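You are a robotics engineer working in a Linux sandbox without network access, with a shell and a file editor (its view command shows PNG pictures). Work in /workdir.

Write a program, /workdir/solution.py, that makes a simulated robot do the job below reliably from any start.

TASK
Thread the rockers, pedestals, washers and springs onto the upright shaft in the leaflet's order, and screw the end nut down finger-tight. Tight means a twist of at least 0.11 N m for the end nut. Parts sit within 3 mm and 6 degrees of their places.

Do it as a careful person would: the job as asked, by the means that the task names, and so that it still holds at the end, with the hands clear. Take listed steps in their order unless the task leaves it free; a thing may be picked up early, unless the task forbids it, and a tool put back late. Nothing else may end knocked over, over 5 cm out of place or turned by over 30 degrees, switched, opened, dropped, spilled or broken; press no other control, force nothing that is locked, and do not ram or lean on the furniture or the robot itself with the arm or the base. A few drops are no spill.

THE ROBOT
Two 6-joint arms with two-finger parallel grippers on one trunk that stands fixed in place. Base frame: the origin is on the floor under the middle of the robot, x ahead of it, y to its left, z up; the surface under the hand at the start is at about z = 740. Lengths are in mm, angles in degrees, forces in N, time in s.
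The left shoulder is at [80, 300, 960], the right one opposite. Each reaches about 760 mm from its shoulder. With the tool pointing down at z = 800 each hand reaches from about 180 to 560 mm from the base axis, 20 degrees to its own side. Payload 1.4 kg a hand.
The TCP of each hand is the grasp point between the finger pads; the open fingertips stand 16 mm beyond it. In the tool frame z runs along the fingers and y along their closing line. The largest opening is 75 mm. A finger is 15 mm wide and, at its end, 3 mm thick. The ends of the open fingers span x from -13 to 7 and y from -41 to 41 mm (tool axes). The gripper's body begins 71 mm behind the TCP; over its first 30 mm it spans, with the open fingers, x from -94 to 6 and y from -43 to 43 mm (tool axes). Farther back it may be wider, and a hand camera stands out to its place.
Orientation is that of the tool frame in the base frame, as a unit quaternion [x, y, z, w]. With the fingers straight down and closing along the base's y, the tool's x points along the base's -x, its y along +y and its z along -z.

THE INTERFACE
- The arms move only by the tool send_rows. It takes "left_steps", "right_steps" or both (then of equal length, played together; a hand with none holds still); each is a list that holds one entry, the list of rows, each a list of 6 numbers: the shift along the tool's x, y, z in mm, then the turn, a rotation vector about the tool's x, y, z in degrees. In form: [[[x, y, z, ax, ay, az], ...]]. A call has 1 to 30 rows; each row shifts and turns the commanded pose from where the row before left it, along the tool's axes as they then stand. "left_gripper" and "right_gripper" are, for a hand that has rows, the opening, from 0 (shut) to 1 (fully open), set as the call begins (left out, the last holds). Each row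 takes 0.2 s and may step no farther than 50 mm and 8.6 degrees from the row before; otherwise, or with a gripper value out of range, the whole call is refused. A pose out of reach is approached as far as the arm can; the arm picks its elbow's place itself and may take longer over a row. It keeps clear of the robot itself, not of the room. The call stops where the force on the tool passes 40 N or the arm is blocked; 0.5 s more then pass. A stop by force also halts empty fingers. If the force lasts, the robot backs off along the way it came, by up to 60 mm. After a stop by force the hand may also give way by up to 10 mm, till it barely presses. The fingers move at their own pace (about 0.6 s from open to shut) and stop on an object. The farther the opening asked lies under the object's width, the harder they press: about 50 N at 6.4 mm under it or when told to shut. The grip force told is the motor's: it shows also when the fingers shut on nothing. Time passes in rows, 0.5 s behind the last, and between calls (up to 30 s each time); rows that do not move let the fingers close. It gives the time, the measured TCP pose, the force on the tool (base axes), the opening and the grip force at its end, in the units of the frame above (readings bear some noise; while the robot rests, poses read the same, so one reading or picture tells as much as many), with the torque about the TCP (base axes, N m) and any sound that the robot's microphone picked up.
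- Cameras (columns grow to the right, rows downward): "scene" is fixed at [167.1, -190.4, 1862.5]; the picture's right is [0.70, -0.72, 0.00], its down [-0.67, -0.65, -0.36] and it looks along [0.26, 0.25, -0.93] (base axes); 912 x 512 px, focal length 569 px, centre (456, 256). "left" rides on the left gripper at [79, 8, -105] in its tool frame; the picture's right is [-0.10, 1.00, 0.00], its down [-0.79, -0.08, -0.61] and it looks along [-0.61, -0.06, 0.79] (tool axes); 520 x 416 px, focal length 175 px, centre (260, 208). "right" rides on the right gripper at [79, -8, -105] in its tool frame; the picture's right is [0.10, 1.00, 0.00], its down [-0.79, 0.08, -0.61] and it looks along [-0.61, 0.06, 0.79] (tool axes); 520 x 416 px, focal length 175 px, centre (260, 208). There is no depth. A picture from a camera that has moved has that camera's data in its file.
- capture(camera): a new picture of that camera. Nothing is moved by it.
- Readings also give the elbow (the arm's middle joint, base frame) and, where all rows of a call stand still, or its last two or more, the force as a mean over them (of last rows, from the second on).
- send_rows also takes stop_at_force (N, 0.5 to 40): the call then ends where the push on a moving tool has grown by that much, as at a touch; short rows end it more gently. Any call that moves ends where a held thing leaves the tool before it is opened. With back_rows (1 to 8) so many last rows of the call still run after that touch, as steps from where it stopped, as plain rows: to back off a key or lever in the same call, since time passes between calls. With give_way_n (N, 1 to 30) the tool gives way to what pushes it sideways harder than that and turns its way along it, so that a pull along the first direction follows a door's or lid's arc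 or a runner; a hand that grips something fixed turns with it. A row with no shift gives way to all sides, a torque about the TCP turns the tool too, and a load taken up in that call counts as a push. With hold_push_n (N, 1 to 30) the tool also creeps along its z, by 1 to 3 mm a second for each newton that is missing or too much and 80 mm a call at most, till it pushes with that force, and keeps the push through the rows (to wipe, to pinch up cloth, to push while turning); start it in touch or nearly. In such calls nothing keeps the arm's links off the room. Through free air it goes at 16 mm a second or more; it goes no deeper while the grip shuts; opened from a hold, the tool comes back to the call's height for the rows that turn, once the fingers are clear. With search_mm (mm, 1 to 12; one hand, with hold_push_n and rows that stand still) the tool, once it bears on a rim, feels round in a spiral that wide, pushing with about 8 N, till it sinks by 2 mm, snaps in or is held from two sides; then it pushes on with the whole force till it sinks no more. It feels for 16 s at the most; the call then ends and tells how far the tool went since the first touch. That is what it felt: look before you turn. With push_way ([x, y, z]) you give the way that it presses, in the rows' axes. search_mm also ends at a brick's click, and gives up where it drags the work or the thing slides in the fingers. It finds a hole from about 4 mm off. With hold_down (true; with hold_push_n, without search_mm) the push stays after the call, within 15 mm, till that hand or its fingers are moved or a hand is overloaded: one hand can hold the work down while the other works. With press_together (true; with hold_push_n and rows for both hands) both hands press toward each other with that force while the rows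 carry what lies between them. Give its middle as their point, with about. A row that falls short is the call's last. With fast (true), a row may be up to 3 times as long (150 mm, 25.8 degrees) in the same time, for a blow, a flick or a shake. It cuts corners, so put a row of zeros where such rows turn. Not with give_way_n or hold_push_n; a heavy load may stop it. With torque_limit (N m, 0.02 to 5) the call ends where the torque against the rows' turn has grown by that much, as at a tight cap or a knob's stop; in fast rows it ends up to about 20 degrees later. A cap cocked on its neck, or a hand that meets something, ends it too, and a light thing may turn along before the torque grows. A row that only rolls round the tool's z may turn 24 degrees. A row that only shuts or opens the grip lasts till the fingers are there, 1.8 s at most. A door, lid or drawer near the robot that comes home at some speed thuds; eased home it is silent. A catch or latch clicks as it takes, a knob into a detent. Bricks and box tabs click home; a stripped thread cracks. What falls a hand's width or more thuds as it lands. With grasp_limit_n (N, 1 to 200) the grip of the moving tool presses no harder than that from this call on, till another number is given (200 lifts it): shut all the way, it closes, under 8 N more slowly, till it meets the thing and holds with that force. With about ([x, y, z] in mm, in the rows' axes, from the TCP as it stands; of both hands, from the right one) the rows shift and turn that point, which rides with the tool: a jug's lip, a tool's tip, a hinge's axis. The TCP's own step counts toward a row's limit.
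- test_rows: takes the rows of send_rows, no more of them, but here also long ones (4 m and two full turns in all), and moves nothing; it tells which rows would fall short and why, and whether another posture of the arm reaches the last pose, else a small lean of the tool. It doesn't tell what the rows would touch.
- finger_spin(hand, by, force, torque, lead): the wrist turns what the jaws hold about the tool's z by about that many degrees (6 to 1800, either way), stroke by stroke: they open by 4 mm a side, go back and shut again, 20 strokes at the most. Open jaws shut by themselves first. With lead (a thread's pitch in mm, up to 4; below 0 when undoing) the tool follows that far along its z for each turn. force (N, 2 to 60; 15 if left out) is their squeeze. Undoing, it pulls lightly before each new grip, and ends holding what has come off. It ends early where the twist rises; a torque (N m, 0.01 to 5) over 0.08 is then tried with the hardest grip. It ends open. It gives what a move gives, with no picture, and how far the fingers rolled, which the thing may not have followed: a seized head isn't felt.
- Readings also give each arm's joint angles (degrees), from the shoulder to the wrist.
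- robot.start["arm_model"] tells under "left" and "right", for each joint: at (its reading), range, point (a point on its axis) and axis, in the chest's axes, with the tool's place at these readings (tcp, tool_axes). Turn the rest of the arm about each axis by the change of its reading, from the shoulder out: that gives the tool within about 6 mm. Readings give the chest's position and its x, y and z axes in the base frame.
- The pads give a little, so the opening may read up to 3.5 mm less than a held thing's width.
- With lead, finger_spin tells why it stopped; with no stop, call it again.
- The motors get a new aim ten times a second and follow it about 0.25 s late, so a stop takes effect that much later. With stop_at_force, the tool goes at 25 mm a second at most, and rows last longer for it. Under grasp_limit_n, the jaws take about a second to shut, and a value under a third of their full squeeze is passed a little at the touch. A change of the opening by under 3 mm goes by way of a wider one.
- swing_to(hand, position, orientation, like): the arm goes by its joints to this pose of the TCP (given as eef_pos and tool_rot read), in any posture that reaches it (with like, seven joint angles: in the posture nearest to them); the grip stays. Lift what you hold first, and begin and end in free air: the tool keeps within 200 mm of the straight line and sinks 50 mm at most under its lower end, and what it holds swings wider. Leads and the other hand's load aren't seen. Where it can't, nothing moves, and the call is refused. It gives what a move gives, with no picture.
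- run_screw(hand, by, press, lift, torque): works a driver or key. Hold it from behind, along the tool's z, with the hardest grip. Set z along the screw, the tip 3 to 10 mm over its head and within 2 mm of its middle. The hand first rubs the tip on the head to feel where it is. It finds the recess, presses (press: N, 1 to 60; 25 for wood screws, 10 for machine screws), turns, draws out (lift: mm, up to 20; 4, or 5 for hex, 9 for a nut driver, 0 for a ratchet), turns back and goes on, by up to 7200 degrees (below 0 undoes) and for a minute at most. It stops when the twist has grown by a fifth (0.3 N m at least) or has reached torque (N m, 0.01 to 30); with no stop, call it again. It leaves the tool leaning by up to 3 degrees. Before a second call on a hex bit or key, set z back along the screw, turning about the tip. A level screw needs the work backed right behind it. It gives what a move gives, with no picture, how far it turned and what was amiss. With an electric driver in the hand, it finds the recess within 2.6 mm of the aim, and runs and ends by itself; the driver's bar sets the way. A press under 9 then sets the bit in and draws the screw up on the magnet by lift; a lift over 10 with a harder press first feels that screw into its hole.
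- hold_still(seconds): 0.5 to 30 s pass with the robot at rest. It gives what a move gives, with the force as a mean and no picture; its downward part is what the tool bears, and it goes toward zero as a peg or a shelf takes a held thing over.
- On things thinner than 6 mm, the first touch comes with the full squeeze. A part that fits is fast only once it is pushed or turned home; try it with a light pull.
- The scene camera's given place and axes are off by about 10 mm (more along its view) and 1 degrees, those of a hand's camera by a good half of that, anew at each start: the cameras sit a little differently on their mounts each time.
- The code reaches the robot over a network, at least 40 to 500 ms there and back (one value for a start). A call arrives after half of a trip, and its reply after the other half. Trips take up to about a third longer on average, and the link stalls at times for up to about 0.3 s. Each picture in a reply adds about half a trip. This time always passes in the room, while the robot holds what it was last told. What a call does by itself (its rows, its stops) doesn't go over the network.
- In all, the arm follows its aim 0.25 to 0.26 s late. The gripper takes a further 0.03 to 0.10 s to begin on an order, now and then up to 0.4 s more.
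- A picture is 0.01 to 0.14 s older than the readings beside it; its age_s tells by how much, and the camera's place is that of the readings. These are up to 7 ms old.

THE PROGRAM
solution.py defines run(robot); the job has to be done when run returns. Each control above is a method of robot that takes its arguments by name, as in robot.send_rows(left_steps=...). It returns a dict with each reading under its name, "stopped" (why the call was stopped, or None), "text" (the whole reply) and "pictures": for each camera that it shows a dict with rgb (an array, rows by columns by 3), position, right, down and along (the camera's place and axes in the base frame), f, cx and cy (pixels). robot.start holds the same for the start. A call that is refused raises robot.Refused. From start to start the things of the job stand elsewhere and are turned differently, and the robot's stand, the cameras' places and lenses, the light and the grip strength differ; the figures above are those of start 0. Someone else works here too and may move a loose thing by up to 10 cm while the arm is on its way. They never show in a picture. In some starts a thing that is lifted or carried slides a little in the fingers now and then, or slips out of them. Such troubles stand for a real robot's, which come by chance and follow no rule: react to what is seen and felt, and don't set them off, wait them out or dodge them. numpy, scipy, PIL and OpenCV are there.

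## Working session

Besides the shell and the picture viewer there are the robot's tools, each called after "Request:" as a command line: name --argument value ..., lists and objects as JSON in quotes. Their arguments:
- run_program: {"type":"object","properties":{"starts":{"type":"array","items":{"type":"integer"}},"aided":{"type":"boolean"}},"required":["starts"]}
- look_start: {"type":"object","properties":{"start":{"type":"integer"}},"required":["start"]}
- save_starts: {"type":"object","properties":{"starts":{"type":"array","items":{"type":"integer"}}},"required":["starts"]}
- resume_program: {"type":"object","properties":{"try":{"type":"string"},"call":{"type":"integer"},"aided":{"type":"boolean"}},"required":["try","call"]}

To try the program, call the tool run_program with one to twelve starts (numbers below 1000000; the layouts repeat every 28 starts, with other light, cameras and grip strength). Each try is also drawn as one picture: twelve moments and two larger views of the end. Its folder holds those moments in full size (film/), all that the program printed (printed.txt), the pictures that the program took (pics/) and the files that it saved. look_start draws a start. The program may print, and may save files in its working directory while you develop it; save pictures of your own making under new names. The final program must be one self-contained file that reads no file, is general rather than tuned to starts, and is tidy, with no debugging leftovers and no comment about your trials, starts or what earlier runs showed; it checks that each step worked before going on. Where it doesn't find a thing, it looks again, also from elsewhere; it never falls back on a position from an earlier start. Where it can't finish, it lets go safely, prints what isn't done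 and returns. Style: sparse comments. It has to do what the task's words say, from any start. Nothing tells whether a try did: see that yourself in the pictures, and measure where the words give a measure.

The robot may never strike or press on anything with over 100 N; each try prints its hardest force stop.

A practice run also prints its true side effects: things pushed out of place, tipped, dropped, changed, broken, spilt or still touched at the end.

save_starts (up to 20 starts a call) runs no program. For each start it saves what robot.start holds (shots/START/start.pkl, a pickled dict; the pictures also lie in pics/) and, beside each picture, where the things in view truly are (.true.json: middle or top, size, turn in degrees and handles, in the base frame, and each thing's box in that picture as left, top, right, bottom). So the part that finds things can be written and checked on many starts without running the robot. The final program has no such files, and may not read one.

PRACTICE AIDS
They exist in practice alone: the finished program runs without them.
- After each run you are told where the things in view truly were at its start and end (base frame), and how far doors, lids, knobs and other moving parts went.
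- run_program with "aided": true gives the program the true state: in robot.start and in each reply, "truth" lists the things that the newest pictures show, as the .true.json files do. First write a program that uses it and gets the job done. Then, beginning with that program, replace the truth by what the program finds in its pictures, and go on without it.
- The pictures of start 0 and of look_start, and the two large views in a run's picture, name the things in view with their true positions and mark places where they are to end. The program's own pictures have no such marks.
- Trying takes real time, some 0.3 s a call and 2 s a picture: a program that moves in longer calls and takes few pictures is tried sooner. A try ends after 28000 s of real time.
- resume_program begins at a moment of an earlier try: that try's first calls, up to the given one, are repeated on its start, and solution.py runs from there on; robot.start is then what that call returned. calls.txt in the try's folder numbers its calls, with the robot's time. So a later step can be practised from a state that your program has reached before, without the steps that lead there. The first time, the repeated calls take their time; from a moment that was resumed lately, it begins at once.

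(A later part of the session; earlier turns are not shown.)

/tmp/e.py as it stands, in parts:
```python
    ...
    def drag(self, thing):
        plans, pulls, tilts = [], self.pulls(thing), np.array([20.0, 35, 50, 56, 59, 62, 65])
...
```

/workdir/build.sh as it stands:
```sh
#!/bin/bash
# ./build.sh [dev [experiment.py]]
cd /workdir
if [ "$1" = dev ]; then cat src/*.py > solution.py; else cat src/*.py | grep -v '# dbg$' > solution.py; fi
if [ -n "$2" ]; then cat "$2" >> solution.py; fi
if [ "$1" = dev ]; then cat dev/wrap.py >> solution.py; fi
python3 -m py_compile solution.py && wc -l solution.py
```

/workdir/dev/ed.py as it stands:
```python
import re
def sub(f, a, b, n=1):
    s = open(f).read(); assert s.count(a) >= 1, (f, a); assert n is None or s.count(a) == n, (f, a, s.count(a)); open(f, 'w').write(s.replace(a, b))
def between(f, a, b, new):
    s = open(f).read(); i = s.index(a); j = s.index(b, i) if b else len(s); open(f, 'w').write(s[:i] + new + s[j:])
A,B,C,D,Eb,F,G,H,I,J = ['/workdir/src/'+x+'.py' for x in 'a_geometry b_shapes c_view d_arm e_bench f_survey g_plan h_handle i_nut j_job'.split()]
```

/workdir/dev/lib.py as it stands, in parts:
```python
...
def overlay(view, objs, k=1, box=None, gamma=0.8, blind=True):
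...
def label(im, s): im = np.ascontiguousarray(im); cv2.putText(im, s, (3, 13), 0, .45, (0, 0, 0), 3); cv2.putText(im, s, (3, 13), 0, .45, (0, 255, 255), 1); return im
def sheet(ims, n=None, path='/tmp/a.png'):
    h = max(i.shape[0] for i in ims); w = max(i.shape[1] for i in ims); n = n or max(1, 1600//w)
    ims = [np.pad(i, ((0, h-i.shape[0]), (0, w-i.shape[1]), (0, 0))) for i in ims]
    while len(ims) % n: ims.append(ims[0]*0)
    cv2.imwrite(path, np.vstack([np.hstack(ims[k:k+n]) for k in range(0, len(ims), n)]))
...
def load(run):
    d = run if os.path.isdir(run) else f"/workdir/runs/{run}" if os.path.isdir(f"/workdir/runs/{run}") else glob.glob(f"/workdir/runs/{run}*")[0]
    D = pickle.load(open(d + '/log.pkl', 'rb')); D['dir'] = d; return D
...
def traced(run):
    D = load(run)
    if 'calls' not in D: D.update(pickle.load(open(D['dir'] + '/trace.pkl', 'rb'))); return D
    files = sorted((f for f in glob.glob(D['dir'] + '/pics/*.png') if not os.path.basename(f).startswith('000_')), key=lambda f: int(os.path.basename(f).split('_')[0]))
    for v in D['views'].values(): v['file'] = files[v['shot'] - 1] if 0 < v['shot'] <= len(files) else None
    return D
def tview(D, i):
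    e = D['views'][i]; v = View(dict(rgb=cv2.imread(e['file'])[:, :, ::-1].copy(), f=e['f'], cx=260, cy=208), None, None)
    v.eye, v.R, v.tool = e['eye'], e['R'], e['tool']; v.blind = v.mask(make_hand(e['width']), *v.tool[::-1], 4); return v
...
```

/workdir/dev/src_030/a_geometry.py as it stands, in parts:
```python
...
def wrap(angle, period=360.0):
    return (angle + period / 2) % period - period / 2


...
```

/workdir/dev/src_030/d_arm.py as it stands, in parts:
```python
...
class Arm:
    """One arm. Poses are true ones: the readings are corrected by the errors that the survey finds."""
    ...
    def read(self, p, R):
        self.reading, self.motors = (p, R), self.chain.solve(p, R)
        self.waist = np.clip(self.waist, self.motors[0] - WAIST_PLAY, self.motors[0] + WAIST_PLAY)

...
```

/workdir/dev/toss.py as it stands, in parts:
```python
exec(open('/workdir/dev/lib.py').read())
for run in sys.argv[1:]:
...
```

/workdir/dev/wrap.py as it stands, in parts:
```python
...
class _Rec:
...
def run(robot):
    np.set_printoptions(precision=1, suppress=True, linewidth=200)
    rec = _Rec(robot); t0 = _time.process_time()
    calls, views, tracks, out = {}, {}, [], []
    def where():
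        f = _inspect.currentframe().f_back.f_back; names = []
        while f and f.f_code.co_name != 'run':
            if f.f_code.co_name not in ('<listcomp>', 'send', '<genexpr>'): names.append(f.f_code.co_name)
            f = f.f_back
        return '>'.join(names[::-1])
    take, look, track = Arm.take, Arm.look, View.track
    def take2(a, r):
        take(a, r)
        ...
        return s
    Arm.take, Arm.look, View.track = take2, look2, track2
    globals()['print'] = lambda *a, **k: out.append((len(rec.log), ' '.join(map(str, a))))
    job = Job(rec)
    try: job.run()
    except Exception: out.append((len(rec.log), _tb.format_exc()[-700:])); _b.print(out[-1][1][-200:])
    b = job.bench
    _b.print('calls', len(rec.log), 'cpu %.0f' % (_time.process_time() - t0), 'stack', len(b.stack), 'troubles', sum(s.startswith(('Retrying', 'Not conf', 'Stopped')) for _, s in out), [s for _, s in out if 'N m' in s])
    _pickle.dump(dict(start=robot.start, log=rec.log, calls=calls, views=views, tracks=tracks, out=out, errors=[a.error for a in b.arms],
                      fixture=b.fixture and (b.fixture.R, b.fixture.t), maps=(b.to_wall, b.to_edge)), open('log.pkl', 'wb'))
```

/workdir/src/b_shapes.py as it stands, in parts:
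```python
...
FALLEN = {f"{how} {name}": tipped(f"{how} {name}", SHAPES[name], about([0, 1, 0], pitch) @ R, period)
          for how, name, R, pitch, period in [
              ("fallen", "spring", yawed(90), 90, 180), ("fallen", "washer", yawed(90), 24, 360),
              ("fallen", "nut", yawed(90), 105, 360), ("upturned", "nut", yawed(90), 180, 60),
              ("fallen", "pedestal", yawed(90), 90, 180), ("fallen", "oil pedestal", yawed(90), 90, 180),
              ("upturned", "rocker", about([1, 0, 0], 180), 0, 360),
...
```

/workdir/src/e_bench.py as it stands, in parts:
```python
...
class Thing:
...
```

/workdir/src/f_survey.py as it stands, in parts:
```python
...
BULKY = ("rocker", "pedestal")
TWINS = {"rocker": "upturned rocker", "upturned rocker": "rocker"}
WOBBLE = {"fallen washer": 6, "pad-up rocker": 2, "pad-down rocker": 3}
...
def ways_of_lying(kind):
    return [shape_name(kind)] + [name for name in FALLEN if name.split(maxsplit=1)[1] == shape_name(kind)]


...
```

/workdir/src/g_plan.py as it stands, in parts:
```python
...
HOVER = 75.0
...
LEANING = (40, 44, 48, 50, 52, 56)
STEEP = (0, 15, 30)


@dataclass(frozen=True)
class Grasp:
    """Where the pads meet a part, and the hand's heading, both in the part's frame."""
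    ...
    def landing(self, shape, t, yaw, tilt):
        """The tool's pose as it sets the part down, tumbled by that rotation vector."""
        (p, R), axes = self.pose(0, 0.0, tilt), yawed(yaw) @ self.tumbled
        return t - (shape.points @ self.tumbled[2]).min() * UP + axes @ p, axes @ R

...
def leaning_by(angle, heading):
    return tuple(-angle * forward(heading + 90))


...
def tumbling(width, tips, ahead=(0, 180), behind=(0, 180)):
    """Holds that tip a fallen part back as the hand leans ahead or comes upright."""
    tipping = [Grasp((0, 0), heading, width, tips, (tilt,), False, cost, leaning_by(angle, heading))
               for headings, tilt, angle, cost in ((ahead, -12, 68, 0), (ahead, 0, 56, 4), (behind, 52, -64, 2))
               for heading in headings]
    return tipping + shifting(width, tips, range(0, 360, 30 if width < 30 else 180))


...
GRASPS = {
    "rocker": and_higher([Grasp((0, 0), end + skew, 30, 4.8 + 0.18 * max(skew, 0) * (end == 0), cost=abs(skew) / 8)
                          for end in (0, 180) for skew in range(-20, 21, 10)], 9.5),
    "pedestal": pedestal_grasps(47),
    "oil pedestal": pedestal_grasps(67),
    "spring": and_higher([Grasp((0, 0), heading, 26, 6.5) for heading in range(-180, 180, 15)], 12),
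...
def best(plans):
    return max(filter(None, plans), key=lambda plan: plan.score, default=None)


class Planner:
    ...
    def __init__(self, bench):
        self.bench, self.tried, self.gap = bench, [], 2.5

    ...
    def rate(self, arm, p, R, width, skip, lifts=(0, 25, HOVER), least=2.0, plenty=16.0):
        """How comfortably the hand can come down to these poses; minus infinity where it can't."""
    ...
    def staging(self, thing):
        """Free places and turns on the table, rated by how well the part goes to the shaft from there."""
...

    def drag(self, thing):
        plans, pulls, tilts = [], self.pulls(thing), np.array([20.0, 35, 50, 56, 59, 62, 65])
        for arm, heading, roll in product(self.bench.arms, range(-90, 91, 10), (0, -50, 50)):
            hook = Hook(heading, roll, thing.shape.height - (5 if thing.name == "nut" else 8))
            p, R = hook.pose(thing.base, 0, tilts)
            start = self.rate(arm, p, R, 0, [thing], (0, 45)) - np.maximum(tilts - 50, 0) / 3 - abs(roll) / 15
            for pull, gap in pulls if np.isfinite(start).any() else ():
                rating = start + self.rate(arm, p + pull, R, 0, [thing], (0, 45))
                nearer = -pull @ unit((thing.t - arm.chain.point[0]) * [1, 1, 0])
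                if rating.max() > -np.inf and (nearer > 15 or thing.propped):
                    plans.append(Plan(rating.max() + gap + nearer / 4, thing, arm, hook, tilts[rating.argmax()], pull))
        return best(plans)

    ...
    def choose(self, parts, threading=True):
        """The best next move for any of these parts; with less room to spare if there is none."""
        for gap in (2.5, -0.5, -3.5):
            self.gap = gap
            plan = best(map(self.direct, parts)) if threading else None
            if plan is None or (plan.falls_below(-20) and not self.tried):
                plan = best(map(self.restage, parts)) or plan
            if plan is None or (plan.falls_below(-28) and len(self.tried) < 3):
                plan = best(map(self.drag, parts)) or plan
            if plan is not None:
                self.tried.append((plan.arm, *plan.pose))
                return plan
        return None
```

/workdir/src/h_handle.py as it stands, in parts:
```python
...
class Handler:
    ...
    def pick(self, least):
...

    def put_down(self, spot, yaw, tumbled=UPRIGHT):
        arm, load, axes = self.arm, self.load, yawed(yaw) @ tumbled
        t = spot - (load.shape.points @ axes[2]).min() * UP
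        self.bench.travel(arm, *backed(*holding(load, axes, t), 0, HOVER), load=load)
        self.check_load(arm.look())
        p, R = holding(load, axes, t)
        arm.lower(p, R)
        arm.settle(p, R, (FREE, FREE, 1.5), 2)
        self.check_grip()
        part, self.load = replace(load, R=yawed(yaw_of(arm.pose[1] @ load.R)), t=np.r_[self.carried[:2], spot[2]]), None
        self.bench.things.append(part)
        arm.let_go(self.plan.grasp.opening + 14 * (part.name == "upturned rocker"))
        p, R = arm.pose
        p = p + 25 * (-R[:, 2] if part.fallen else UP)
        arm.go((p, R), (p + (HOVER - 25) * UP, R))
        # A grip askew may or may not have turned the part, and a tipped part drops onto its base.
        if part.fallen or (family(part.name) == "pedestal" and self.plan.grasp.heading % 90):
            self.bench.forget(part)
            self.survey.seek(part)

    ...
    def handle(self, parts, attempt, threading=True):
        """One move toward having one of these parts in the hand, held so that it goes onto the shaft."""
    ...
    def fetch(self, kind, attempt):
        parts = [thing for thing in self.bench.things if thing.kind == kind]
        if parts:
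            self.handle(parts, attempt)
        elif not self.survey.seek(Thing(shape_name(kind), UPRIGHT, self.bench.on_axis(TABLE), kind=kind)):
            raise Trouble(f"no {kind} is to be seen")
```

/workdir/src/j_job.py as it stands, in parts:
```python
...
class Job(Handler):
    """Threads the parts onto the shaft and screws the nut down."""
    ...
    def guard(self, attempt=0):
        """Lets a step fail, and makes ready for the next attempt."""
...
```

```bash
cd /workdir && cat > dev/exp_stage.py <<'EOF'

STAGE = {0: [g for g in GRASPS["upturned rocker"] if g.tumble],
         1: [Grasp((0, -2), 90, 32, 4.5, (-12,), False, 0, leaning_by(72, 90)), Grasp((0, -2), 270, 32, 4.5, (52,), False, 0, leaning_by(-72, 270))],
         2: [g for g in GRASPS["upturned rocker"] if g.tumble],
         4: [g for g in tumbling(26, 7, range(0, 360, 30), range(0, 360, 30)) if g.tumble],
         6: [Grasp((0, 0), e, 30, 4.8, (t,), False, 0, (a, 0, 0)) for e in (0, 180) for t in (0, 20) for a in (55, -55)],
         7: [Grasp((0, -2), 90, 32, 4.5, (-12,), False, 0, leaning_by(72, 90)), Grasp((0, -2), 270, 32, 4.5, (52,), False, 0, leaning_by(-72, 270))],
         16: [g for g in tumbling(19, 6, range(0, 360, 60), range(0, 360, 60)) if g.tumble]}
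del STAGE[6]
_fit = Job.fit
def _stage(self, kind, grasps):
    planner, plans = self.planner, []
    planner.tried, planner.gap = [], 2.5
    for thing in [t for t in self.bench.things if t.kind == kind]:
        keep = GRASPS[thing.name]; GRASPS[thing.name] = grasps
        holds = sorted(planner.holds(thing, False), key=lambda plan: -plan.score)[:6]
        GRASPS[thing.name] = keep
        name = thing.name; thing.name = ways_of_lying(kind)[1]
        places, yaws, scores = planner.staging(thing); thing.name = name
        scores = scores + np.random.default_rng(len(self.bench.stack)).uniform(0, 6, len(scores))
        for plan in holds:
            total = scores + planner.rate(plan.arm, *plan.grasp.landing(thing.shape, places, yaws, plan.tilt), plan.grasp.opening, [thing], (0, HOVER))
            if np.isfinite(total).any():
                i = total.argmax(); plans.append(replace(plan, score=plan.score + total[i], goal=(places[i], yaws[i])))
    plan = best(plans)
    if plan is None:
        print("STAGE none", kind); return None
    others = [t for t in self.bench.things if t.kind == kind and t is not plan.thing]
    self.plan = plan
    self.pick(0.42)
    grip = Arm.let_go
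    Arm.let_go = lambda a, o: grip(a, o + 14)
    go = Arm.go
    self.load.name = self.load.name
    try:
        _fallen = Thing.fallen
        Thing.fallen = property(lambda t: t.name in FALLEN or (t.kind == kind and t not in others and t not in self.bench.stack and _inspect.currentframe().f_back.f_code.co_name == "put_down"))
        self.put_down(*plan.goal, plan.grasp.tumbled)
    finally:
        Arm.let_go, Thing.fallen = grip, _fallen
    new = [t for t in self.bench.things if t.kind == kind and t not in others]
    print("STAGED", kind, [(t.name, t.t) for t in new])
    return others
def fit(self, kind):
    grasps, others = STAGE.get(len(self.bench.stack)), None
    if grasps:
        with self.guard():
            others = _stage(self, kind, grasps)
    if others:
        self.fetch = lambda kind, attempt: (self.handle([t for t in self.bench.things if t.kind == kind and t not in others], attempt)
                                            if any(t.kind == kind and t not in others for t in self.bench.things) else Job.fetch(self, kind, attempt))
    try:
        _fit(self, kind)
    finally:
        self.__dict__.pop("fetch", None)
Job.fit = fit
EOF
./build.sh dev dev/exp_stage.py
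```

```text
2539 solution.py
```

Request:
run_program --starts '[3,12]' --aided true

```text
start 3: the program ran to its end; ended at 1859 s after 1182 calls; force stops 0; side effects: none; picture: runs/033_start3/film.png
truly, at the start (base frame, mm): inlet rocker middle [410.0, 5.0, 749.0], turned -139.0 degrees; plain pedestal middle [477.0, -371.0, 751.0], turned -105.0 degrees; exhaust rocker middle [711.0, 156.0, 749.0], turned 88.0 degrees; thrust washer middle [545.0, -354.0, 757.0], turned -90.0 degrees; spacer spring middle [627.0, -275.0, 752.0], turned -40.0 degrees; thrust washer middle [545.0, -302.0, 757.0], turned -90.0 degrees; inlet rocker middle [497.0, 264.0, 749.0], turned -21.0 degrees; oil-feed pedestal middle [728.0, -177.0, 751.0], turned -176.0 degrees; exhaust rocker middle [505.0, 418.0, 749.0], turned 88.0 degrees; thrust washer middle [546.0, -249.0, 757.0], turned -96.0 degrees; spacer spring middle [486.0, 129.0, 752.0], turned -175.0 degrees; thrust washer middle [545.0, -198.0, 757.0], turned -90.0 degrees; inlet rocker middle [396.0, 157.0, 749.0], turned 173.0 degrees; plain pedestal middle [459.0, -102.0, 751.0], turned 116.0 degrees; exhaust rocker middle [627.0, 136.0, 749.0], turned -22.0 degrees; thrust washer middle [545.0, -146.0, 757.0], turned -90.0 degrees
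truly, at the end (base frame, mm): inlet rocker middle [572.0, 0.0, 785.0], turned -91.0 degrees; plain pedestal middle [562.0, 5.0, 978.0], turned -90.0 degrees; exhaust rocker middle [572.0, 0.0, 998.0], turned -91.0 degrees; spacer spring middle [569.0, 5.0, 935.0], turned -4.0 degrees; thrust washer middle [570.0, 5.0, 835.0], turned -115.0 degrees; inlet rocker middle [572.0, 0.0, 872.0], turned -90.0 degrees; oil-feed pedestal middle [572.0, 5.0, 892.0], turned -91.0 degrees; exhaust rocker middle [572.0, 0.0, 912.0], turned -91.0 degrees; thrust washer middle [570.0, 5.0, 1009.0], turned -105.0 degrees; spacer spring middle [571.0, 5.0, 848.0], turned 84.0 degrees; thrust washer middle [570.0, 5.0, 948.0], turned -105.0 degrees; inlet rocker middle [572.0, 0.0, 958.0], turned -90.0 degrees; plain pedestal middle [562.0, 5.0, 805.0], turned -89.0 degrees; exhaust rocker middle [572.0, 0.0, 825.0], turned -91.0 degrees; thrust washer middle [570.0, 5.0, 922.0], turned -100.0 degrees; end nut middle [570.0, 5.0, 1019.0], turned 75.0 degrees
truly, parts that move: bronze bush slides from 0 (shut) to 24 (open) mm: 0 at the start, 0 to 0 on the way, 0 at the end
calls 1182 cpu 151 stack 17 troubles 1 ['The nut is down and holds against 0.42 N m.']

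start 12: the program ran to its end; ended at 1816 s after 1030 calls; force stops 0; side effects: none; picture: runs/033_start12/film.png
truly, at the start (base frame, mm): inlet rocker middle [374.0, -14.0, 749.0], turned -47.0 degrees; plain pedestal middle [440.0, -503.0, 751.0], turned 34.0 degrees; exhaust rocker middle [342.0, 249.0, 749.0], turned 58.0 degrees; thrust washer middle [445.0, -404.0, 757.0], turned -90.0 degrees; spacer spring middle [487.0, 76.0, 752.0], turned 52.0 degrees; thrust washer middle [445.0, -352.0, 757.0], turned -90.0 degrees; inlet rocker middle [461.0, 274.0, 749.0], turned -103.0 degrees; oil-feed pedestal middle [612.0, -130.0, 751.0], turned 80.0 degrees; exhaust rocker middle [343.0, -134.0, 749.0], turned -33.0 degrees; thrust washer middle [445.0, -300.0, 757.0], turned -90.0 degrees; spacer spring middle [404.0, 77.0, 752.0], turned -113.0 degrees; thrust washer middle [445.0, -248.0, 757.0], turned -90.0 degrees; inlet rocker middle [304.0, 103.0, 749.0], turned 29.0 degrees; plain pedestal middle [571.0, -242.0, 751.0], turned -24.0 degrees; exhaust rocker middle [562.0, 70.0, 749.0], turned -110.0 degrees; thrust washer middle [445.0, -196.0, 757.0], turned -90.0 degrees
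truly, at the end (base frame, mm): inlet rocker middle [472.0, -50.0, 872.0], turned -90.0 degrees; plain pedestal middle [463.0, -45.0, 805.0], turned -91.0 degrees; exhaust rocker middle [472.0, -50.0, 998.0], turned -91.0 degrees; inlet rocker middle [472.0, -50.0, 785.0], turned -90.0 degrees; oil-feed pedestal middle [473.0, -45.0, 892.0], turned -92.0 degrees; exhaust rocker middle [472.0, -50.0, 825.0], turned -92.0 degrees; thrust washer middle [470.0, -45.0, 922.0], turned -80.0 degrees; spacer spring middle [471.0, -46.0, 935.0], turned -96.0 degrees; thrust washer middle [470.0, -45.0, 1009.0], turned -65.0 degrees; inlet rocker middle [472.0, -49.0, 958.0], turned -91.0 degrees; plain pedestal middle [462.0, -45.0, 978.0], turned -89.0 degrees; exhaust rocker middle [472.0, -50.0, 912.0], turned -88.0 degrees; end nut middle [470.0, -45.0, 1019.0], turned -95.0 degrees; flange nut middle [355.0, 791.0, 746.0], turned -90.0 degrees
truly, parts that move: bronze bush slides from 0 (shut) to 24 (open) mm: 0 at the start, 0 to 0 on the way, 0 at the end
calls 1030 cpu 115 stack 17 troubles 0 ['The nut is down and holds against 0.50 N m.']
```

```bash
cd /workdir && export OMP_NUM_THREADS=1 && cat dev/out.py && python3 - <<'EOF'
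exec(open('/workdir/dev/lib.py').read())
for r in ('033_start3','033_start12'):
    D=load(r); print('==',r)
    for k,s in D['out']:
        if s.startswith(('STAGE','Retry','restage','drag','direct','Not','  confirm','  askance','  t=')) or 'mirror' in s: print(k, s[:150].replace('array',''))
EOF
```

```text
# prints the program's messages:  python3 dev/out.py RUN...
import pickle, sys, glob
for run in sys.argv[1:]:
    D = pickle.load(open(glob.glob(f'/workdir/runs/{run}*')[0] + '/log.pkl' if not glob.glob(f'/workdir/runs/{run}') else f'/workdir/runs/{run}/log.pkl', 'rb')); print('==', run); last = None
    ev = [(k, s[:int(__import__("os").environ.get("W", 110))] if "Traceback" not in s and "File" not in s else s[-200:]) for k, s in D['out']]
    for k, s in ev:
        if s != last: print(k, s)
        last = s
== 033_start3
51 drag exhaust rocker [714.1 149.9 740. ] left -40 50.0 27 2.5
54   mirror 1.39 1.17
64   confirm rocker s0.79 [669.7 188.3 739.9]
64 drag exhaust rocker [669.7 188.3 740. ] left -60 50.0 28 2.5
66   mirror 1.37 1.06
75   confirm rocker s0.72 [613.2 221.1 739.5]
75 drag nut [705.9 -19.5 740. ] right 40 56.0 21 2.5
90   confirm nut s0.90 [674.4 -70.5 739.8]
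93   mirror 1.24 0.86
112   confirm upturned rocker s0.65 [359.9 -31.8 740.6]
112 STAGED inlet rocker [('upturned rocker', ([359.9, -31.8, 740. ]))]
112 restage inlet rocker [359.9 -31.8 740. ] left 180 52.0 -8 2.5
114   mirror 1.44 0.89
131   confirm rocker s0.66 [391.9 -30.2 740.9]
131 direct inlet rocker [391.9 -30.2 740. ] right 180 56.0 -15 2.5
134   mirror 1.38 0.87
185   confirm fallen pedestal s0.70 [423.9  12.9 740.4]
185 STAGED plain pedestal [('fallen pedestal', ([423.9,  12.9, 740. ]))]
185 restage plain pedestal [423.9  12.9 740. ] left 0 52.0 -3 2.5
203   confirm pedestal s0.10 [447.4  18.7 740.2]
206   askance pedestal -0.36 -0.43 [667.7 -40.7 741.1] [34.7 -2.  93.8]
206   confirm pedestal s0.22 [665.8 -42.9 740. ]
210   confirm pedestal s0.77 [474.7 -68.5 740.1]
210 direct plain pedestal [474.7 -68.5 740. ] right 90 52.0 -2 2.5
241   mirror 1.48 0.93
259   confirm upturned rocker s0.68 [417.3  22.6 740.8]
259 STAGED exhaust rocker [('upturned rocker', ([417.3,  22.6, 740. ]))]
259 restage exhaust rocker [417.3  22.6 740. ] left 0 52.0 -1 2.5
261   mirror 1.40 1.10
279   confirm rocker s0.73 [402.  -23.8 741.1]
279 direct exhaust rocker [402.  -23.8 740. ] left 0 52.0 -4 2.5
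281   mirror 1.41 0.93
331 direct washer [ 545.7 -303.1  756. ] right 75 56.0 -8 2.5
385   confirm fallen spring s0.88 [459.1  47.2 739.5]
385 STAGED spring [('fallen spring', ([459.1,  47.2, 740. ]))]
385 restage spring [459.1  47.2 740. ] left 0 52.0 -3 2.5
403   confirm spring s0.97 [419.4  -7.4 741.2]
403 direct spring [419.4  -7.4 740. ] left -180 52.0 -1 2.5
435 direct washer [ 545.8 -355.2  756. ] right 60 56.0 -8 2.5
466 direct inlet rocker [492.7 264.  740. ] left 0 52.0 -4 2.5
469   mirror 1.28 0.85
502 STAGE none oil pedestal
502 drag oil pedestal [ 728.2 -175.1  740. ] right -10 50.0 26 2.5
514   confirm oil pedestal s0.77 [ 670.1 -187.6  739.6]
514 restage oil pedestal [ 670.1 -187.6  740. ] right 180 40.0 -12 2.5
529 direct oil pedestal [ 437.8 -198.1  740. ] left 90 52.0 -1 2.5
537   t=905.6 [] stopped in row 9 (left hand): the held thing left the tool; the commanded pose is now the measured one
537 Retrying, as the left arm stopped: stopped in row 9 (left hand): the held thing left the tool; the commanded pose is now the measured
546   confirm pedestal s0.80 [441.1 -19.6 740.9]
546 restage oil pedestal [441.1 -19.6 740. ] right 270 30.0 -3 2.5
564 direct oil pedestal [441.1   1.8 740. ] left 90 52.0 -1 2.5
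591 direct exhaust rocker [507.9 412.9 740. ] left 0 52.0 -7 2.5
593   mirror 1.42 1.04
626 direct washer [ 545.7 -147.   756. ] right 60 56.0 -8 2.5
660 direct spring [ 627.1 -275.8  740. ] right 0 56.0 -8 2.5
692 direct washer [ 545.6 -198.8  756. ] left -45 56.0 -8 2.5
721 restage inlet rocker [401.2 158.9 740. ] left 180 0.0 -5 2.5
723   mirror 1.29 1.11
734 direct inlet rocker [401.  159.8 740. ] left 20 52.0 -5 2.5
736   mirror 1.33 0.98
762 direct plain pedestal [ 484.1 -373.6  740. ] right 90 52.0 -2 2.5
792 restage exhaust rocker [612.8 221.3 740. ] left 200 40.0 -13 2.5
795   mirror 1.31 1.07
806 direct exhaust rocker [518.9 320.6 740. ] left 10 52.0 -9 2.5
808   mirror 1.41 1.09
842 direct washer [ 546.3 -250.   756. ] right 60 56.0 -8 2.5
890   confirm nut s0.74 [435.3 -32.4 740.1]
890 STAGED nut [('nut', ([435.3, -32.4, 740. ]))]
890 direct nut [435.3 -32.4 740. ] left -120 52.0 -1 2.5
== 033_start12
50   mirror 1.28 0.92
65   confirm upturned rocker s0.65 [439.5 238.6 739.6]
65 STAGED inlet rocker [('upturned rocker', ([439.5, 238.6, 740. ]))]
65 restage inlet rocker [439.5 238.6 740. ] left 180 52.0 -9 2.5
67   mirror 1.28 0.97
82   confirm rocker s0.73 [455.5 201.7 739.2]
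82 direct inlet rocker [455.5 201.7 740. ] left -20 44.0 -12 2.5
84   mirror 1.31 1.02
136   confirm fallen pedestal s0.72 [ 337.3 -244.4  739.5]
136 STAGED plain pedestal [('fallen pedestal', ([ 337.3, -244.4,  740. ]))]
136 restage plain pedestal [ 337.3 -244.4  740. ] right 180 0.0 -11 2.5
153   confirm pedestal s0.74 [ 309.1 -273.9  739.9]
153 restage plain pedestal [ 309.1 -273.9  740. ] left 90 40.0 -0 2.5
170 direct plain pedestal [ 320.7 -243.9  740. ] left 90 52.0 -1 2.5
202   mirror 1.47 1.09
217   confirm upturned rocker s0.77 [ 288.1 -161.2  740.8]
217 STAGED exhaust rocker [('upturned rocker', ([ 288.1, -161.2,  740. ]))]
217 restage exhaust rocker [ 288.1 -161.2  740. ] right 180 52.0 -8 2.5
219   mirror 1.47 0.97
236   confirm rocker s0.70 [ 333.4 -130.2  740.7]
236 direct exhaust rocker [ 333.4 -130.2  740. ] right 180 52.0 -1 2.5
238   mirror 1.38 1.04
268 direct washer [ 445.3 -195.5  756. ] left -15 52.0 -8 2.5
315   confirm fallen spring s0.92 [480.1 141.2 739.3]
315 STAGED spring [('fallen spring', ([480.1, 141.2, 740. ]))]
315 restage spring [480.1 141.2 740. ] left 0 0.0 -17 2.5
332   confirm spring s0.98 [457.4 125.  740. ]
332 direct spring [457.4 125.  740. ] left 105 52.0 -1 2.5
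363 direct washer [ 444.5 -404.2  756. ] right 60 52.0 -8 2.5
392 direct inlet rocker [369.2 -10.7 740. ] left 20 52.0 -3 2.5
395   mirror 1.44 1.08
429 STAGE none oil pedestal
429 restage oil pedestal [ 613.7 -130.6  740. ] right 270 40.0 -12 2.5
445 direct oil pedestal [ 357.1 -159.6  740. ] left 90 52.0 -1 2.5
476 direct exhaust rocker [562.3  75.9 740. ] left 20 52.0 -3 2.5
478   mirror 1.51 1.19
507 direct washer [ 445.1 -299.9  756. ] right 75 52.0 -8 2.5
535 direct spring [404.1  77.1 740. ] left -105 52.0 -1 2.5
567 direct washer [ 444.9 -352.1  756. ] right 60 52.0 -8 2.5
591 direct inlet rocker [301.4  99.9 740. ] left 20 44.0 -17 2.5
594   mirror 1.37 1.01
621 direct plain pedestal [ 573.7 -234.8  740. ] right 90 48.0 -2 2.5
650 direct exhaust rocker [341.9 243.8 740. ] left 0 52.0 -1 2.5
653   mirror 1.49 1.15
682 direct washer [ 445.2 -247.7  756. ] right 60 52.0 -8 2.5
728   confirm fallen nut s0.71 [352.1  91.5 740. ]
728 STAGED nut [('fallen nut', ([352.1,  91.5, 740. ]))]
728 restage nut [352.1  91.5 740. ] right 180 52.0 -5 2.5
748   confirm nut s0.82 [341.1  92.2 740.7]
748 direct nut [341.1  92.2 740. ] right -60 52.0 -1 2.5
```

```bash
cd /workdir && export OMP_NUM_THREADS=1 && python3 - <<'EOF'
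exec(open('/workdir/dev/lib.py').read())
D=traced('033_start3')
ims=[]
for i in sorted(D['views']):
    if 186<=i<=211:
        V=D['views'][i]; print(i,V['where'],V['eye'], [(t['name'],np.round(t['centre']).tolist(),int(t['yaw']),int(t['tilt'])) for t in D['log'][i-1][2].get('truth') or [] if 'plain' in t['name']])
        ims.append(label(overlay(tview(D,i),[]),str(i)))
sheet(ims,3)
for i in range(192,200): print(i,D['calls'].get(i,{}).get('where'),D['calls'].get(i,{}).get('pose',[0])[0])
EOF
```

```text
188 fit>fit><lambda>>handle>pick>hover>glance [302.4 105.2 851.3] [('plain pedestal', [477.0, -371.0, 751.0], -105, 0), ('plain pedestal', [424.0, 11.0, 763.0], -122, 90)]
194 fit>fit><lambda>>handle>put_down [406.6 -25.6 971.6] [('plain pedestal', [449.0, 19.0, 831.0], -30, 27)]
201 fit>fit><lambda>>handle>put_down>seek>look_at [460.9  70.8 962.7] [('plain pedestal', [450.0, 19.0, 751.0], -30, 0)]
203 fit>fit><lambda>>handle>put_down>seek>confirm>look_at [469.1  77.4 920.1] [('plain pedestal', [463.0, -43.0, 751.0], -31, 0)]
206 fit>fit><lambda>>handle>put_down>seek>confirm>look_at [ 505.6 -194.2  913.7] [('plain pedestal', [470.0, -75.0, 751.0], -34, 0)]
208 fit>fit><lambda>>handle>put_down>seek>look_at [ 482.8 -256.8  953.2] [('plain pedestal', [470.0, -75.0, 751.0], -34, 0)]
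210 fit>fit><lambda>>handle>put_down>seek>confirm>look_at [470.4 -21.  914.3] [('plain pedestal', [470.0, -75.0, 751.0], -34, 0)]
192 fit>fit><lambda>>handle>pick>go [413.3  16.9 838.6]
193 fit>fit><lambda>>handle>put_down>travel>sweep [451.8  23.8 841.9]
194 None 0
195 fit>fit><lambda>>handle>put_down>lower>go [453.   24.3 783.6]
196 fit>fit><lambda>>handle>put_down>lower>go [453.5  24.  771.2]
197 fit>fit><lambda>>handle>put_down>let_go [453.7  23.7 771.5]
198 fit>fit><lambda>>handle>put_down>let_go>grip [453.   24.2 770.5]
199 fit>fit><lambda>>handle>put_down>go [450.8  28.  837.4]
```

View /tmp/a.png

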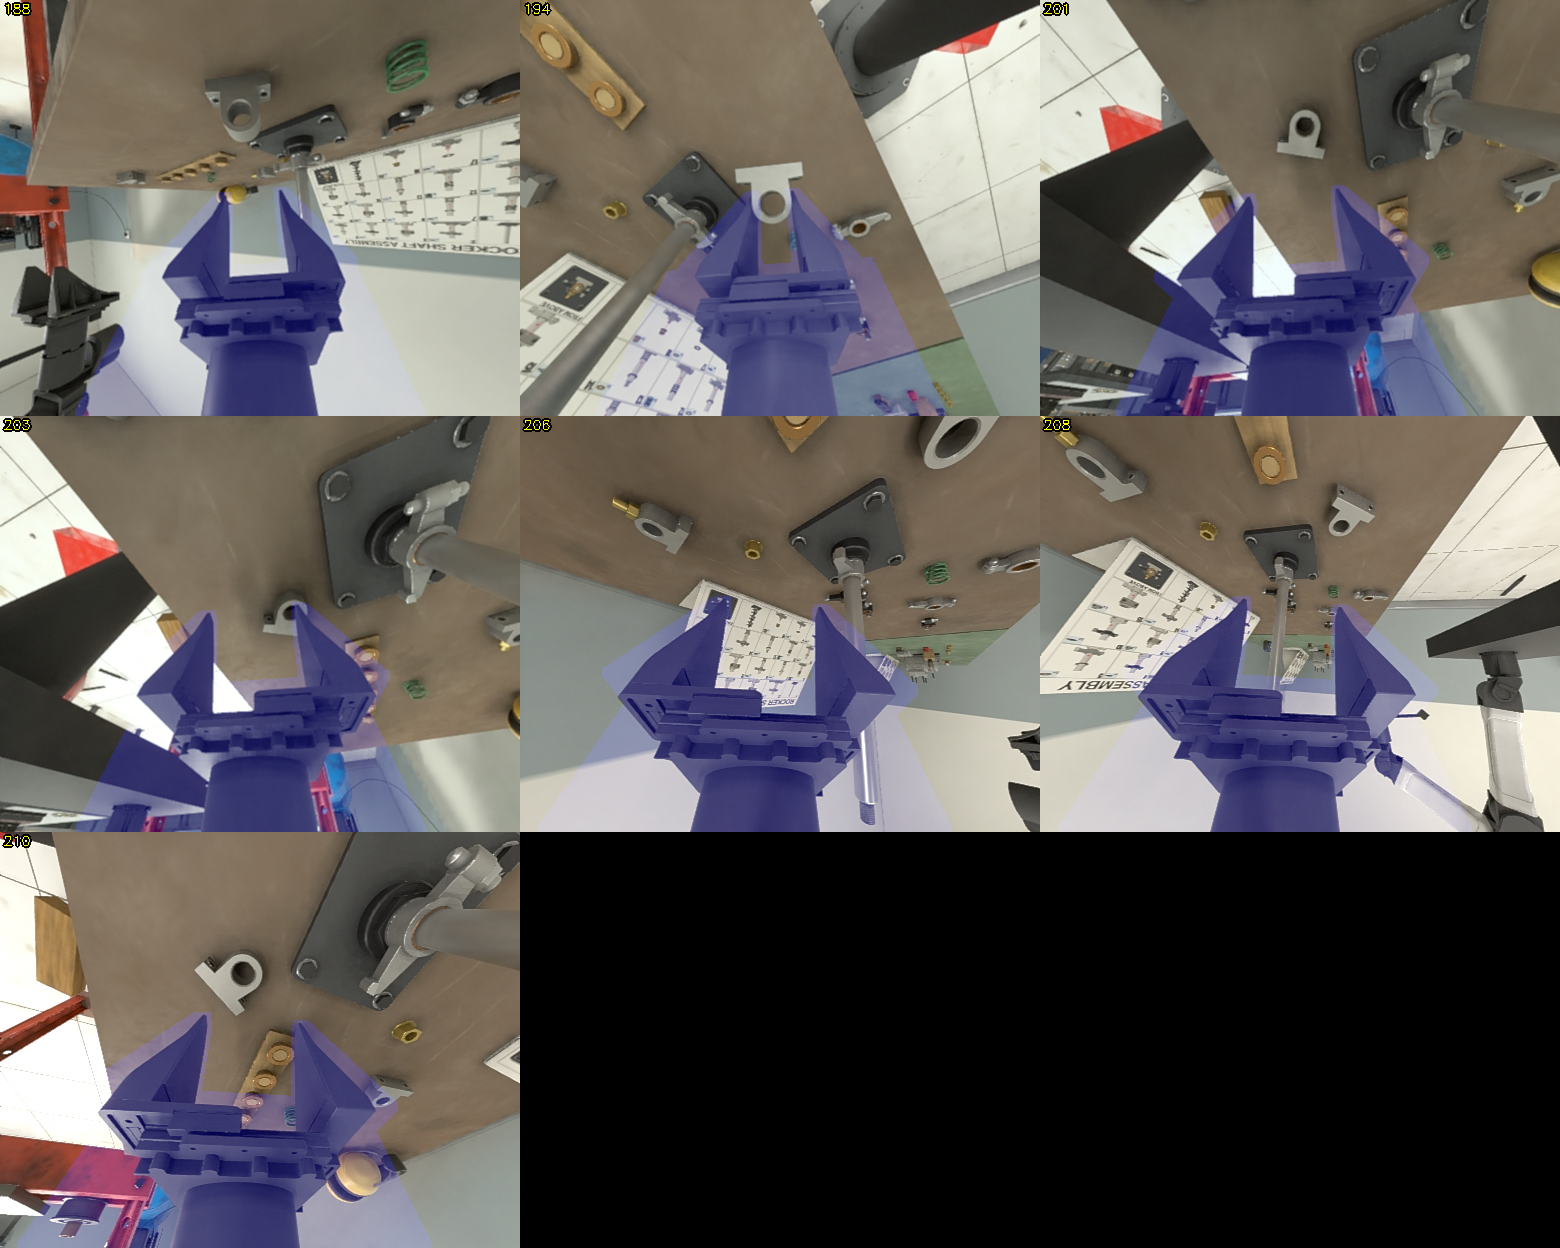

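```bash
cd /workdir && export OMP_NUM_THREADS=1 && tail -3 runs/032_start2/calls.txt && tail -3 runs/032_start9/calls.txt && cat > dev/mkresume.py <<'EOF'
# python3 dev/mkresume.py RUN...  -> dev/exp_resume.py: whole job from the end of an earlier try
import pickle, sys
models = []
for run in sys.argv[1:]:
    st = pickle.load(open(f'/workdir/runs/{run}/log.pkl', 'rb'))['start']
    last = pickle.load(open(f'/workdir/runs/{run}/log.pkl', 'rb'))['log'][-1][2]
    models.append(dict(clock=last['clock'], keep={k: st[k] for k in ('arm_model', 'chest position')}, home={h: (st[h + '_eef_pos'], st[h + '_tool_rot']) for h in ('left', 'right')}))
open('/workdir/dev/exp_resume.py', 'w').write(f'''
_MODELS = {models!r}
def _prepare(robot):
    m = min(_MODELS, key=lambda m: abs(m['clock'] - robot.start['clock']))
    for h, (p, q) in m['home'].items():
        robot.swing_to(hand=h, position=list(p), orientation=list(q))
    start = dict(robot.hold_still(seconds=1), **m['keep'])
    start['pictures'] = {{h: robot.capture(camera=h)['pictures'][h] for h in ('left', 'right')}}
    return start
''')
EOF
python3 dev/mkresume.py 032_start2 032_start9 && head -c 600 dev/exp_resume.py && python3 - <<'EOF'
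s=open('/workdir/dev/wrap.py').read()
if '_prepare' not in s:
    s=s.replace("    rec = _Rec(robot); t0 = _time.process_time()\n","    rec = _Rec(robot); t0 = _time.process_time()\n    if '_prepare' in globals(): rec.start = _prepare(robot)\n").replace("dict(start=robot.start, log","dict(start=rec.start, log")
    open('/workdir/dev/wrap.py','w').write(s)
EOF
./build.sh dev dev/exp_resume.py
```

```text
612 1430.3 s send_rows
613 1430.7 s capture
614 1436.8 s send_rows
1033 2564.9 s send_rows
1034 2565.0 s capture
1035 2568.5 s send_rows

_MODELS = [{'clock': 1436.8, 'keep': {'arm_model': {'left': {'at': [0.08, 27.15, 0.0, 93.2, 59.63, 90.35, -0.19], 'range': [[-148.0, 173.0], [-88.0, 118.0], [0.0, 0.0], [2.0, 175.0], [-88.0, 88.0], [2.0, 178.0], [-118.0, 118.0]], 'point': [[60.0, 300.0, -40.9], [80.0, 299.9, 0.0], [80.0, 299.9, 0.0], [200.5, 299.8, 234.9], [442.2, 299.4, 162.9], [481.7, 299.4, 88.9], [442.2, 299.7, 53.6]], 'axis': [[0.0, 0.0, -1.0], [0.0014, 1.0, 0.0], [0.0, 0.0, 0.0], [0.0014, 1.0, 0.0], [0.0014, 1.0, 0.0], [1.0, -0.0014, 0.0004], [-0.0004, -0.006, 1.0]], 'slides': [False, False, False, False, False, False, 2493 solution.py
```

Request:
resume_program --try "032_start2" --call 614 --aided true

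```text
start 2: the program ran to its end; ended at 3497 s after 1010 calls; force stops 0; side effects: rocker pedestal13 was dropped, not set down; rocker exhaust8 was dropped, not set down; rocker exhaust2 was dropped, not set down; rocker inlet6 was dropped, not set down; rocker inlet12 was dropped, not set down; picture: runs/034_start2/film.png
truly, at the start (base frame, mm): inlet rocker middle [539.0, 254.0, 749.0], turned -122.0 degrees; plain pedestal middle [292.0, -198.0, 751.0], turned 69.0 degrees; exhaust rocker middle [316.0, 162.0, 749.0], turned -105.0 degrees; thrust washer middle [445.0, -254.0, 757.0], turned -90.0 degrees; spacer spring middle [299.0, -294.0, 752.0], turned 77.0 degrees; thrust washer middle [445.0, -202.0, 757.0], turned -90.0 degrees; inlet rocker middle [556.0, 380.0, 749.0], turned -139.0 degrees; oil-feed pedestal middle [564.0, -113.0, 751.0], turned -44.0 degrees; exhaust rocker middle [388.0, 402.0, 749.0], turned -78.0 degrees; thrust washer middle [445.0, -150.0, 757.0], turned -90.0 degrees; spacer spring middle [316.0, -17.0, 752.0], turned -1.0 degrees; thrust washer middle [445.0, -98.0, 757.0], turned -90.0 degrees; inlet rocker middle [373.0, 521.0, 749.0], turned 124.0 degrees; plain pedestal middle [639.0, 15.0, 751.0], turned -122.0 degrees; exhaust rocker middle [433.0, 242.0, 749.0], turned -48.0 degrees; thrust washer middle [445.0, -46.0, 757.0], turned -90.0 degrees
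truly, at the end (base frame, mm): inlet rocker middle [472.0, 101.0, 958.0], turned -91.0 degrees; plain pedestal middle [462.0, 105.0, 978.0], turned -91.0 degrees; exhaust rocker middle [472.0, 100.0, 825.0], turned -90.0 degrees; thrust washer middle [470.0, 105.0, 922.0], turned 40.0 degrees; spacer spring middle [470.0, 106.0, 935.0], turned -158.0 degrees; inlet rocker middle [472.0, 100.0, 872.0], turned -91.0 degrees; oil-feed pedestal middle [473.0, 105.0, 892.0], turned -91.0 degrees; exhaust rocker middle [472.0, 100.0, 998.0], turned -91.0 degrees; thrust washer middle [470.0, 105.0, 948.0], turned 40.0 degrees; inlet rocker middle [472.0, 100.0, 785.0], turned -90.0 degrees; plain pedestal middle [463.0, 105.0, 805.0], turned -92.0 degrees; exhaust rocker middle [472.0, 100.0, 912.0], turned -90.0 degrees; thrust washer middle [470.0, 105.0, 1009.0], turned 11.0 degrees; end nut middle [470.0, 105.0, 1019.0], turned 126.0 degrees; bronze bush middle [163.0, -660.0, 848.0], slid to 0.0 (shut 0.0, open 24.0); idler pulley middle [163.0, -660.0, 820.0], turned -90.0 degrees
truly, parts that move: bronze bush slides from 0 (shut) to 24 (open) mm: 0 at the start, 0 to 0 on the way, 0 at the end
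calls 1005 cpu 241 stack 17 troubles 0 ['The nut is down and holds against 0.44 N m.']
```

```bash
cd /workdir && export OMP_NUM_THREADS=1 && cat > dev/story.py <<'EOF'
exec(open('/workdir/dev/lib.py').read())
for r in sys.argv[1:]:
    D=load(r); print('==',r)
    for k,s in D['out']:
        if s.startswith(('STAGE','Retry','restage','drag','direct','Not','  confirm','  askance','  t=','missing','Stopped')) or 'Traceback' in s: print(k, s[:150].replace('array',''))
EOF
python3 dev/story.py 034_start2; cat runs/034_start2/printed.txt | head
```

```text
== 034_start2
90 missing ['inlet rocker', 'exhaust rocker']
90 direct inlet rocker [429.7 563.7 740. ] left 20 52.0 -3 2.5
130 direct plain pedestal [343.4 -74.2 740. ] left 90 48.0 -10 2.5
161 direct exhaust rocker [296.5 159.1 740. ] left 0 52.0 -1 2.5
197 direct washer [444.9 -97.5 756. ] left 0 52.0 -8 2.5
227 direct spring [316.2 -15.5 740. ] left -105 52.0 -1 2.5
259 direct washer [ 444.9 -201.7  756. ] right -60 52.0 -8 2.5
289 direct inlet rocker [470.8 380.7 740. ] left 0 52.0 -1 2.5
325 direct oil pedestal [553.1 -23.1 740. ] left 90 48.0 -6 2.5
352 direct exhaust rocker [485.  229.5 740. ] left 0 52.0 -1 2.5
387 direct washer [ 444.5 -253.5  756. ] right -60 52.0 -8 2.5
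418 direct spring [ 298.3 -293.8  740. ] right -60 52.0 -4 2.5
449 direct washer [ 444.8 -149.4  756. ] right -60 52.0 -8 2.5
479   confirm pad-up rocker s0.39 [606.7 329.8 739.7]
485   confirm pad-up rocker s0.59 [606.7 326.  740.3]
485 drag inlet rocker [606.7 326.  740. ] left -70 50.0 29 2.5
499   confirm pad-up rocker s0.65 [606.  324.6 740. ]
499 restage inlet rocker [606.  324.6 740. ] left -25 52.0 -28 2.5
517   confirm pad-up rocker s0.70 [521.5 241.6 739.8]
517 restage inlet rocker [521.5 241.6 740. ] left 0 0.0 -8 2.5
534   confirm rocker s0.68 [497.6 244.7 739.8]
534 direct inlet rocker [497.6 244.7 740. ] left 10 52.0 -2 2.5
565 restage plain pedestal [ 284.1 -195.1  740. ] right 270 0.0 -2 2.5
579 direct plain pedestal [ 320.  -199.6  740. ] left 90 52.0 -1 2.5
614   confirm rocker s0.06 [607.2  49.3 740. ]
625   confirm pad-up rocker s0.17 [599.8 224.5 740.3]
631   confirm pad-up rocker s0.82 [318.9 370.9 739.8]
631 restage exhaust rocker [318.9 370.9 740. ] left 180 0.0 -8 2.5
649   confirm rocker s0.69 [331.8 182.7 740.4]
649 restage exhaust rocker [331.8 182.7 740. ] left 180 15.0 -2 2.5
664 direct exhaust rocker [316.4 200.2 740. ] left 10 52.0 -2 2.5
693 direct washer [444.9 -45.1 756. ] right -30 52.0 -8 2.5
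719 direct nut [336.4  77.1 740. ] right 0 52.0 -1 2.5
calls 1005 cpu 241 stack 17 troubles 0 ['The nut is down and holds against 0.44 N m.']
```

```bash
cd /workdir && export OMP_NUM_THREADS=1 && python3 - <<'EOF'
exec(open('/workdir/dev/ed.py').read())
sub(G, '''    def drag(self, thing):
        plans, pulls''', '''    def drag(self, thing):
        """A pull by the bore; where that lies level, only the fingertips' friction is left as a last resort."""
        if thing.fallen and not thing.name.startswith("upturned") and self.gap > GAPS[-1]:
            return None
        plans, pulls''')
sub(G, "for gap in (2.5, -0.5, -3.5):", "for gap in GAPS:")
sub(G, "self.bench, self.tried, self.gap = bench, [], 2.5", "self.bench, self.tried, self.gap = bench, [], GAPS[0]")
sub(G, "STEEP = (0, 15, 30)\n", "STEEP = (0, 15, 30)\nGAPS = (2.5, -0.5, -3.5)\n")
exec(open('/workdir/dev/lib.py').read())
D=load('032_start9')
for i in range(410,424): print(i, D['calls'].get(i,{}).get('where'), D['calls'].get(i,{}).get('arm'), D['calls'].get(i,{}).get('pose',[0])[0])
print(D['fixture'][1])
EOF
python3 dev/mkresume.py 032_start9; ./build.sh dev dev/exp_resume.py
```

```text
410 _run>fetch>handle>pick>close_on>grip right [ 613.4 -333.2  757.8]
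411 _run>fetch>handle>pick>go right [ 608.6 -333.1  820.8]
412 _run>fetch>handle>put_down>travel>sweep right [ 439.9 -329.   836.1]
413 _run>__exit__>guard>recover>grip right [ 441.8 -328.7  836.8]
414 _run>__exit__>guard>recover>go right [ 441.9 -328.7  836.9]
415 _run>__exit__>guard>recover>seek>look_at>travel>sweep>anchor>rest right [ 441.9 -328.7  836.9]
416 _run>__exit__>guard>recover>seek>look_at>travel>sweep>anchor right [ 441.9 -328.7  836.8]
417 _run>__exit__>guard>recover>seek>look_at>travel>sweep right [ 459.8 -325.1  845.7]
418 None None 0
419 _run>__exit__>guard>recover>seek>look_at>travel>sweep right [ 552.  -313.3  845.9]
420 None None 0
421 _run>__exit__>guard>recover>seek>look_at>travel>sweep right [ 456.2 -222.9  842.1]
422 None None 0
423 _run>__exit__>guard>recover>seek>look_at>travel>sweep right [ 336.1 -314.1  843.5]
[520.5   4.4 740. ]
2497 solution.py
```

Request:
resume_program --try "032_start9" --call 423 --aided true

```text
start 9: the program ran to its end; ended at 4062 s after 1292 calls; force stops 1, the hardest at 40 N; side effects: rocker inlet6 was dropped, not set down; rocker inlet0 was dropped, not set down; rocker exhaust2 was dropped, not set down; picture: runs/035_start9/film.png
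truly, at the start (base frame, mm): inlet rocker middle [520.0, 217.0, 749.0], turned 92.0 degrees; plain pedestal middle [650.0, -213.0, 751.0], turned 17.0 degrees; exhaust rocker middle [514.0, 330.0, 749.0], turned 13.0 degrees; thrust washer middle [495.0, -354.0, 757.0], turned -90.0 degrees; spacer spring middle [409.0, 54.0, 752.0], turned 179.0 degrees; thrust washer middle [495.0, -302.0, 757.0], turned -90.0 degrees; inlet rocker middle [631.0, 180.0, 749.0], turned -151.0 degrees; oil-feed pedestal middle [395.0, -146.0, 751.0], turned 27.0 degrees; exhaust rocker middle [417.0, -26.0, 749.0], turned -140.0 degrees; thrust washer middle [495.0, -250.0, 757.0], turned -90.0 degrees; spacer spring middle [554.0, -145.0, 752.0], turned -167.0 degrees; thrust washer middle [495.0, -198.0, 757.0], turned -90.0 degrees; inlet rocker middle [323.0, 71.0, 749.0], turned -82.0 degrees; plain pedestal middle [635.0, -334.0, 751.0], turned -93.0 degrees; exhaust rocker middle [404.0, 139.0, 749.0], turned 60.0 degrees; thrust washer middle [495.0, -146.0, 757.0], turned -90.0 degrees
truly, at the end (base frame, mm): inlet rocker middle [522.0, 0.0, 872.0], turned -91.0 degrees; plain pedestal middle [512.0, 5.0, 805.0], turned -90.0 degrees; exhaust rocker middle [522.0, 0.0, 825.0], turned -91.0 degrees; thrust washer middle [520.0, 5.0, 948.0], turned -20.0 degrees; spacer spring middle [520.0, 4.0, 848.0], turned -146.0 degrees; thrust washer middle [534.0, -301.0, 772.0], turned -103.0 degrees; inlet rocker middle [522.0, 0.0, 785.0], turned -90.0 degrees; oil-feed pedestal middle [523.0, 5.0, 892.0], turned -91.0 degrees; exhaust rocker middle [380.0, -80.0, 749.0], turned -159.0 degrees; thrust washer middle [520.0, 5.0, 835.0], turned 55.0 degrees; spacer spring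 middle [520.0, 6.0, 935.0], turned -96.0 degrees; thrust washer middle [520.0, 5.0, 922.0], turned -20.0 degrees; plain pedestal middle [542.0, -306.0, 756.0], turned -149.0 degrees; exhaust rocker middle [522.0, 0.0, 912.0], turned -91.0 degrees; end nut middle [427.0, -266.0, 747.0], turned -175.0 degrees; bronze bush middle [213.0, -760.0, 848.0], slid to 0.0 (shut 0.0, open 24.0)
truly, parts that move: bronze bush slides from 0 (shut) to 24 (open) mm: 0 at the start, 0 to 0 on the way, 0 at the end
calls 1287 cpu 984 stack 12 troubles 18 []
```

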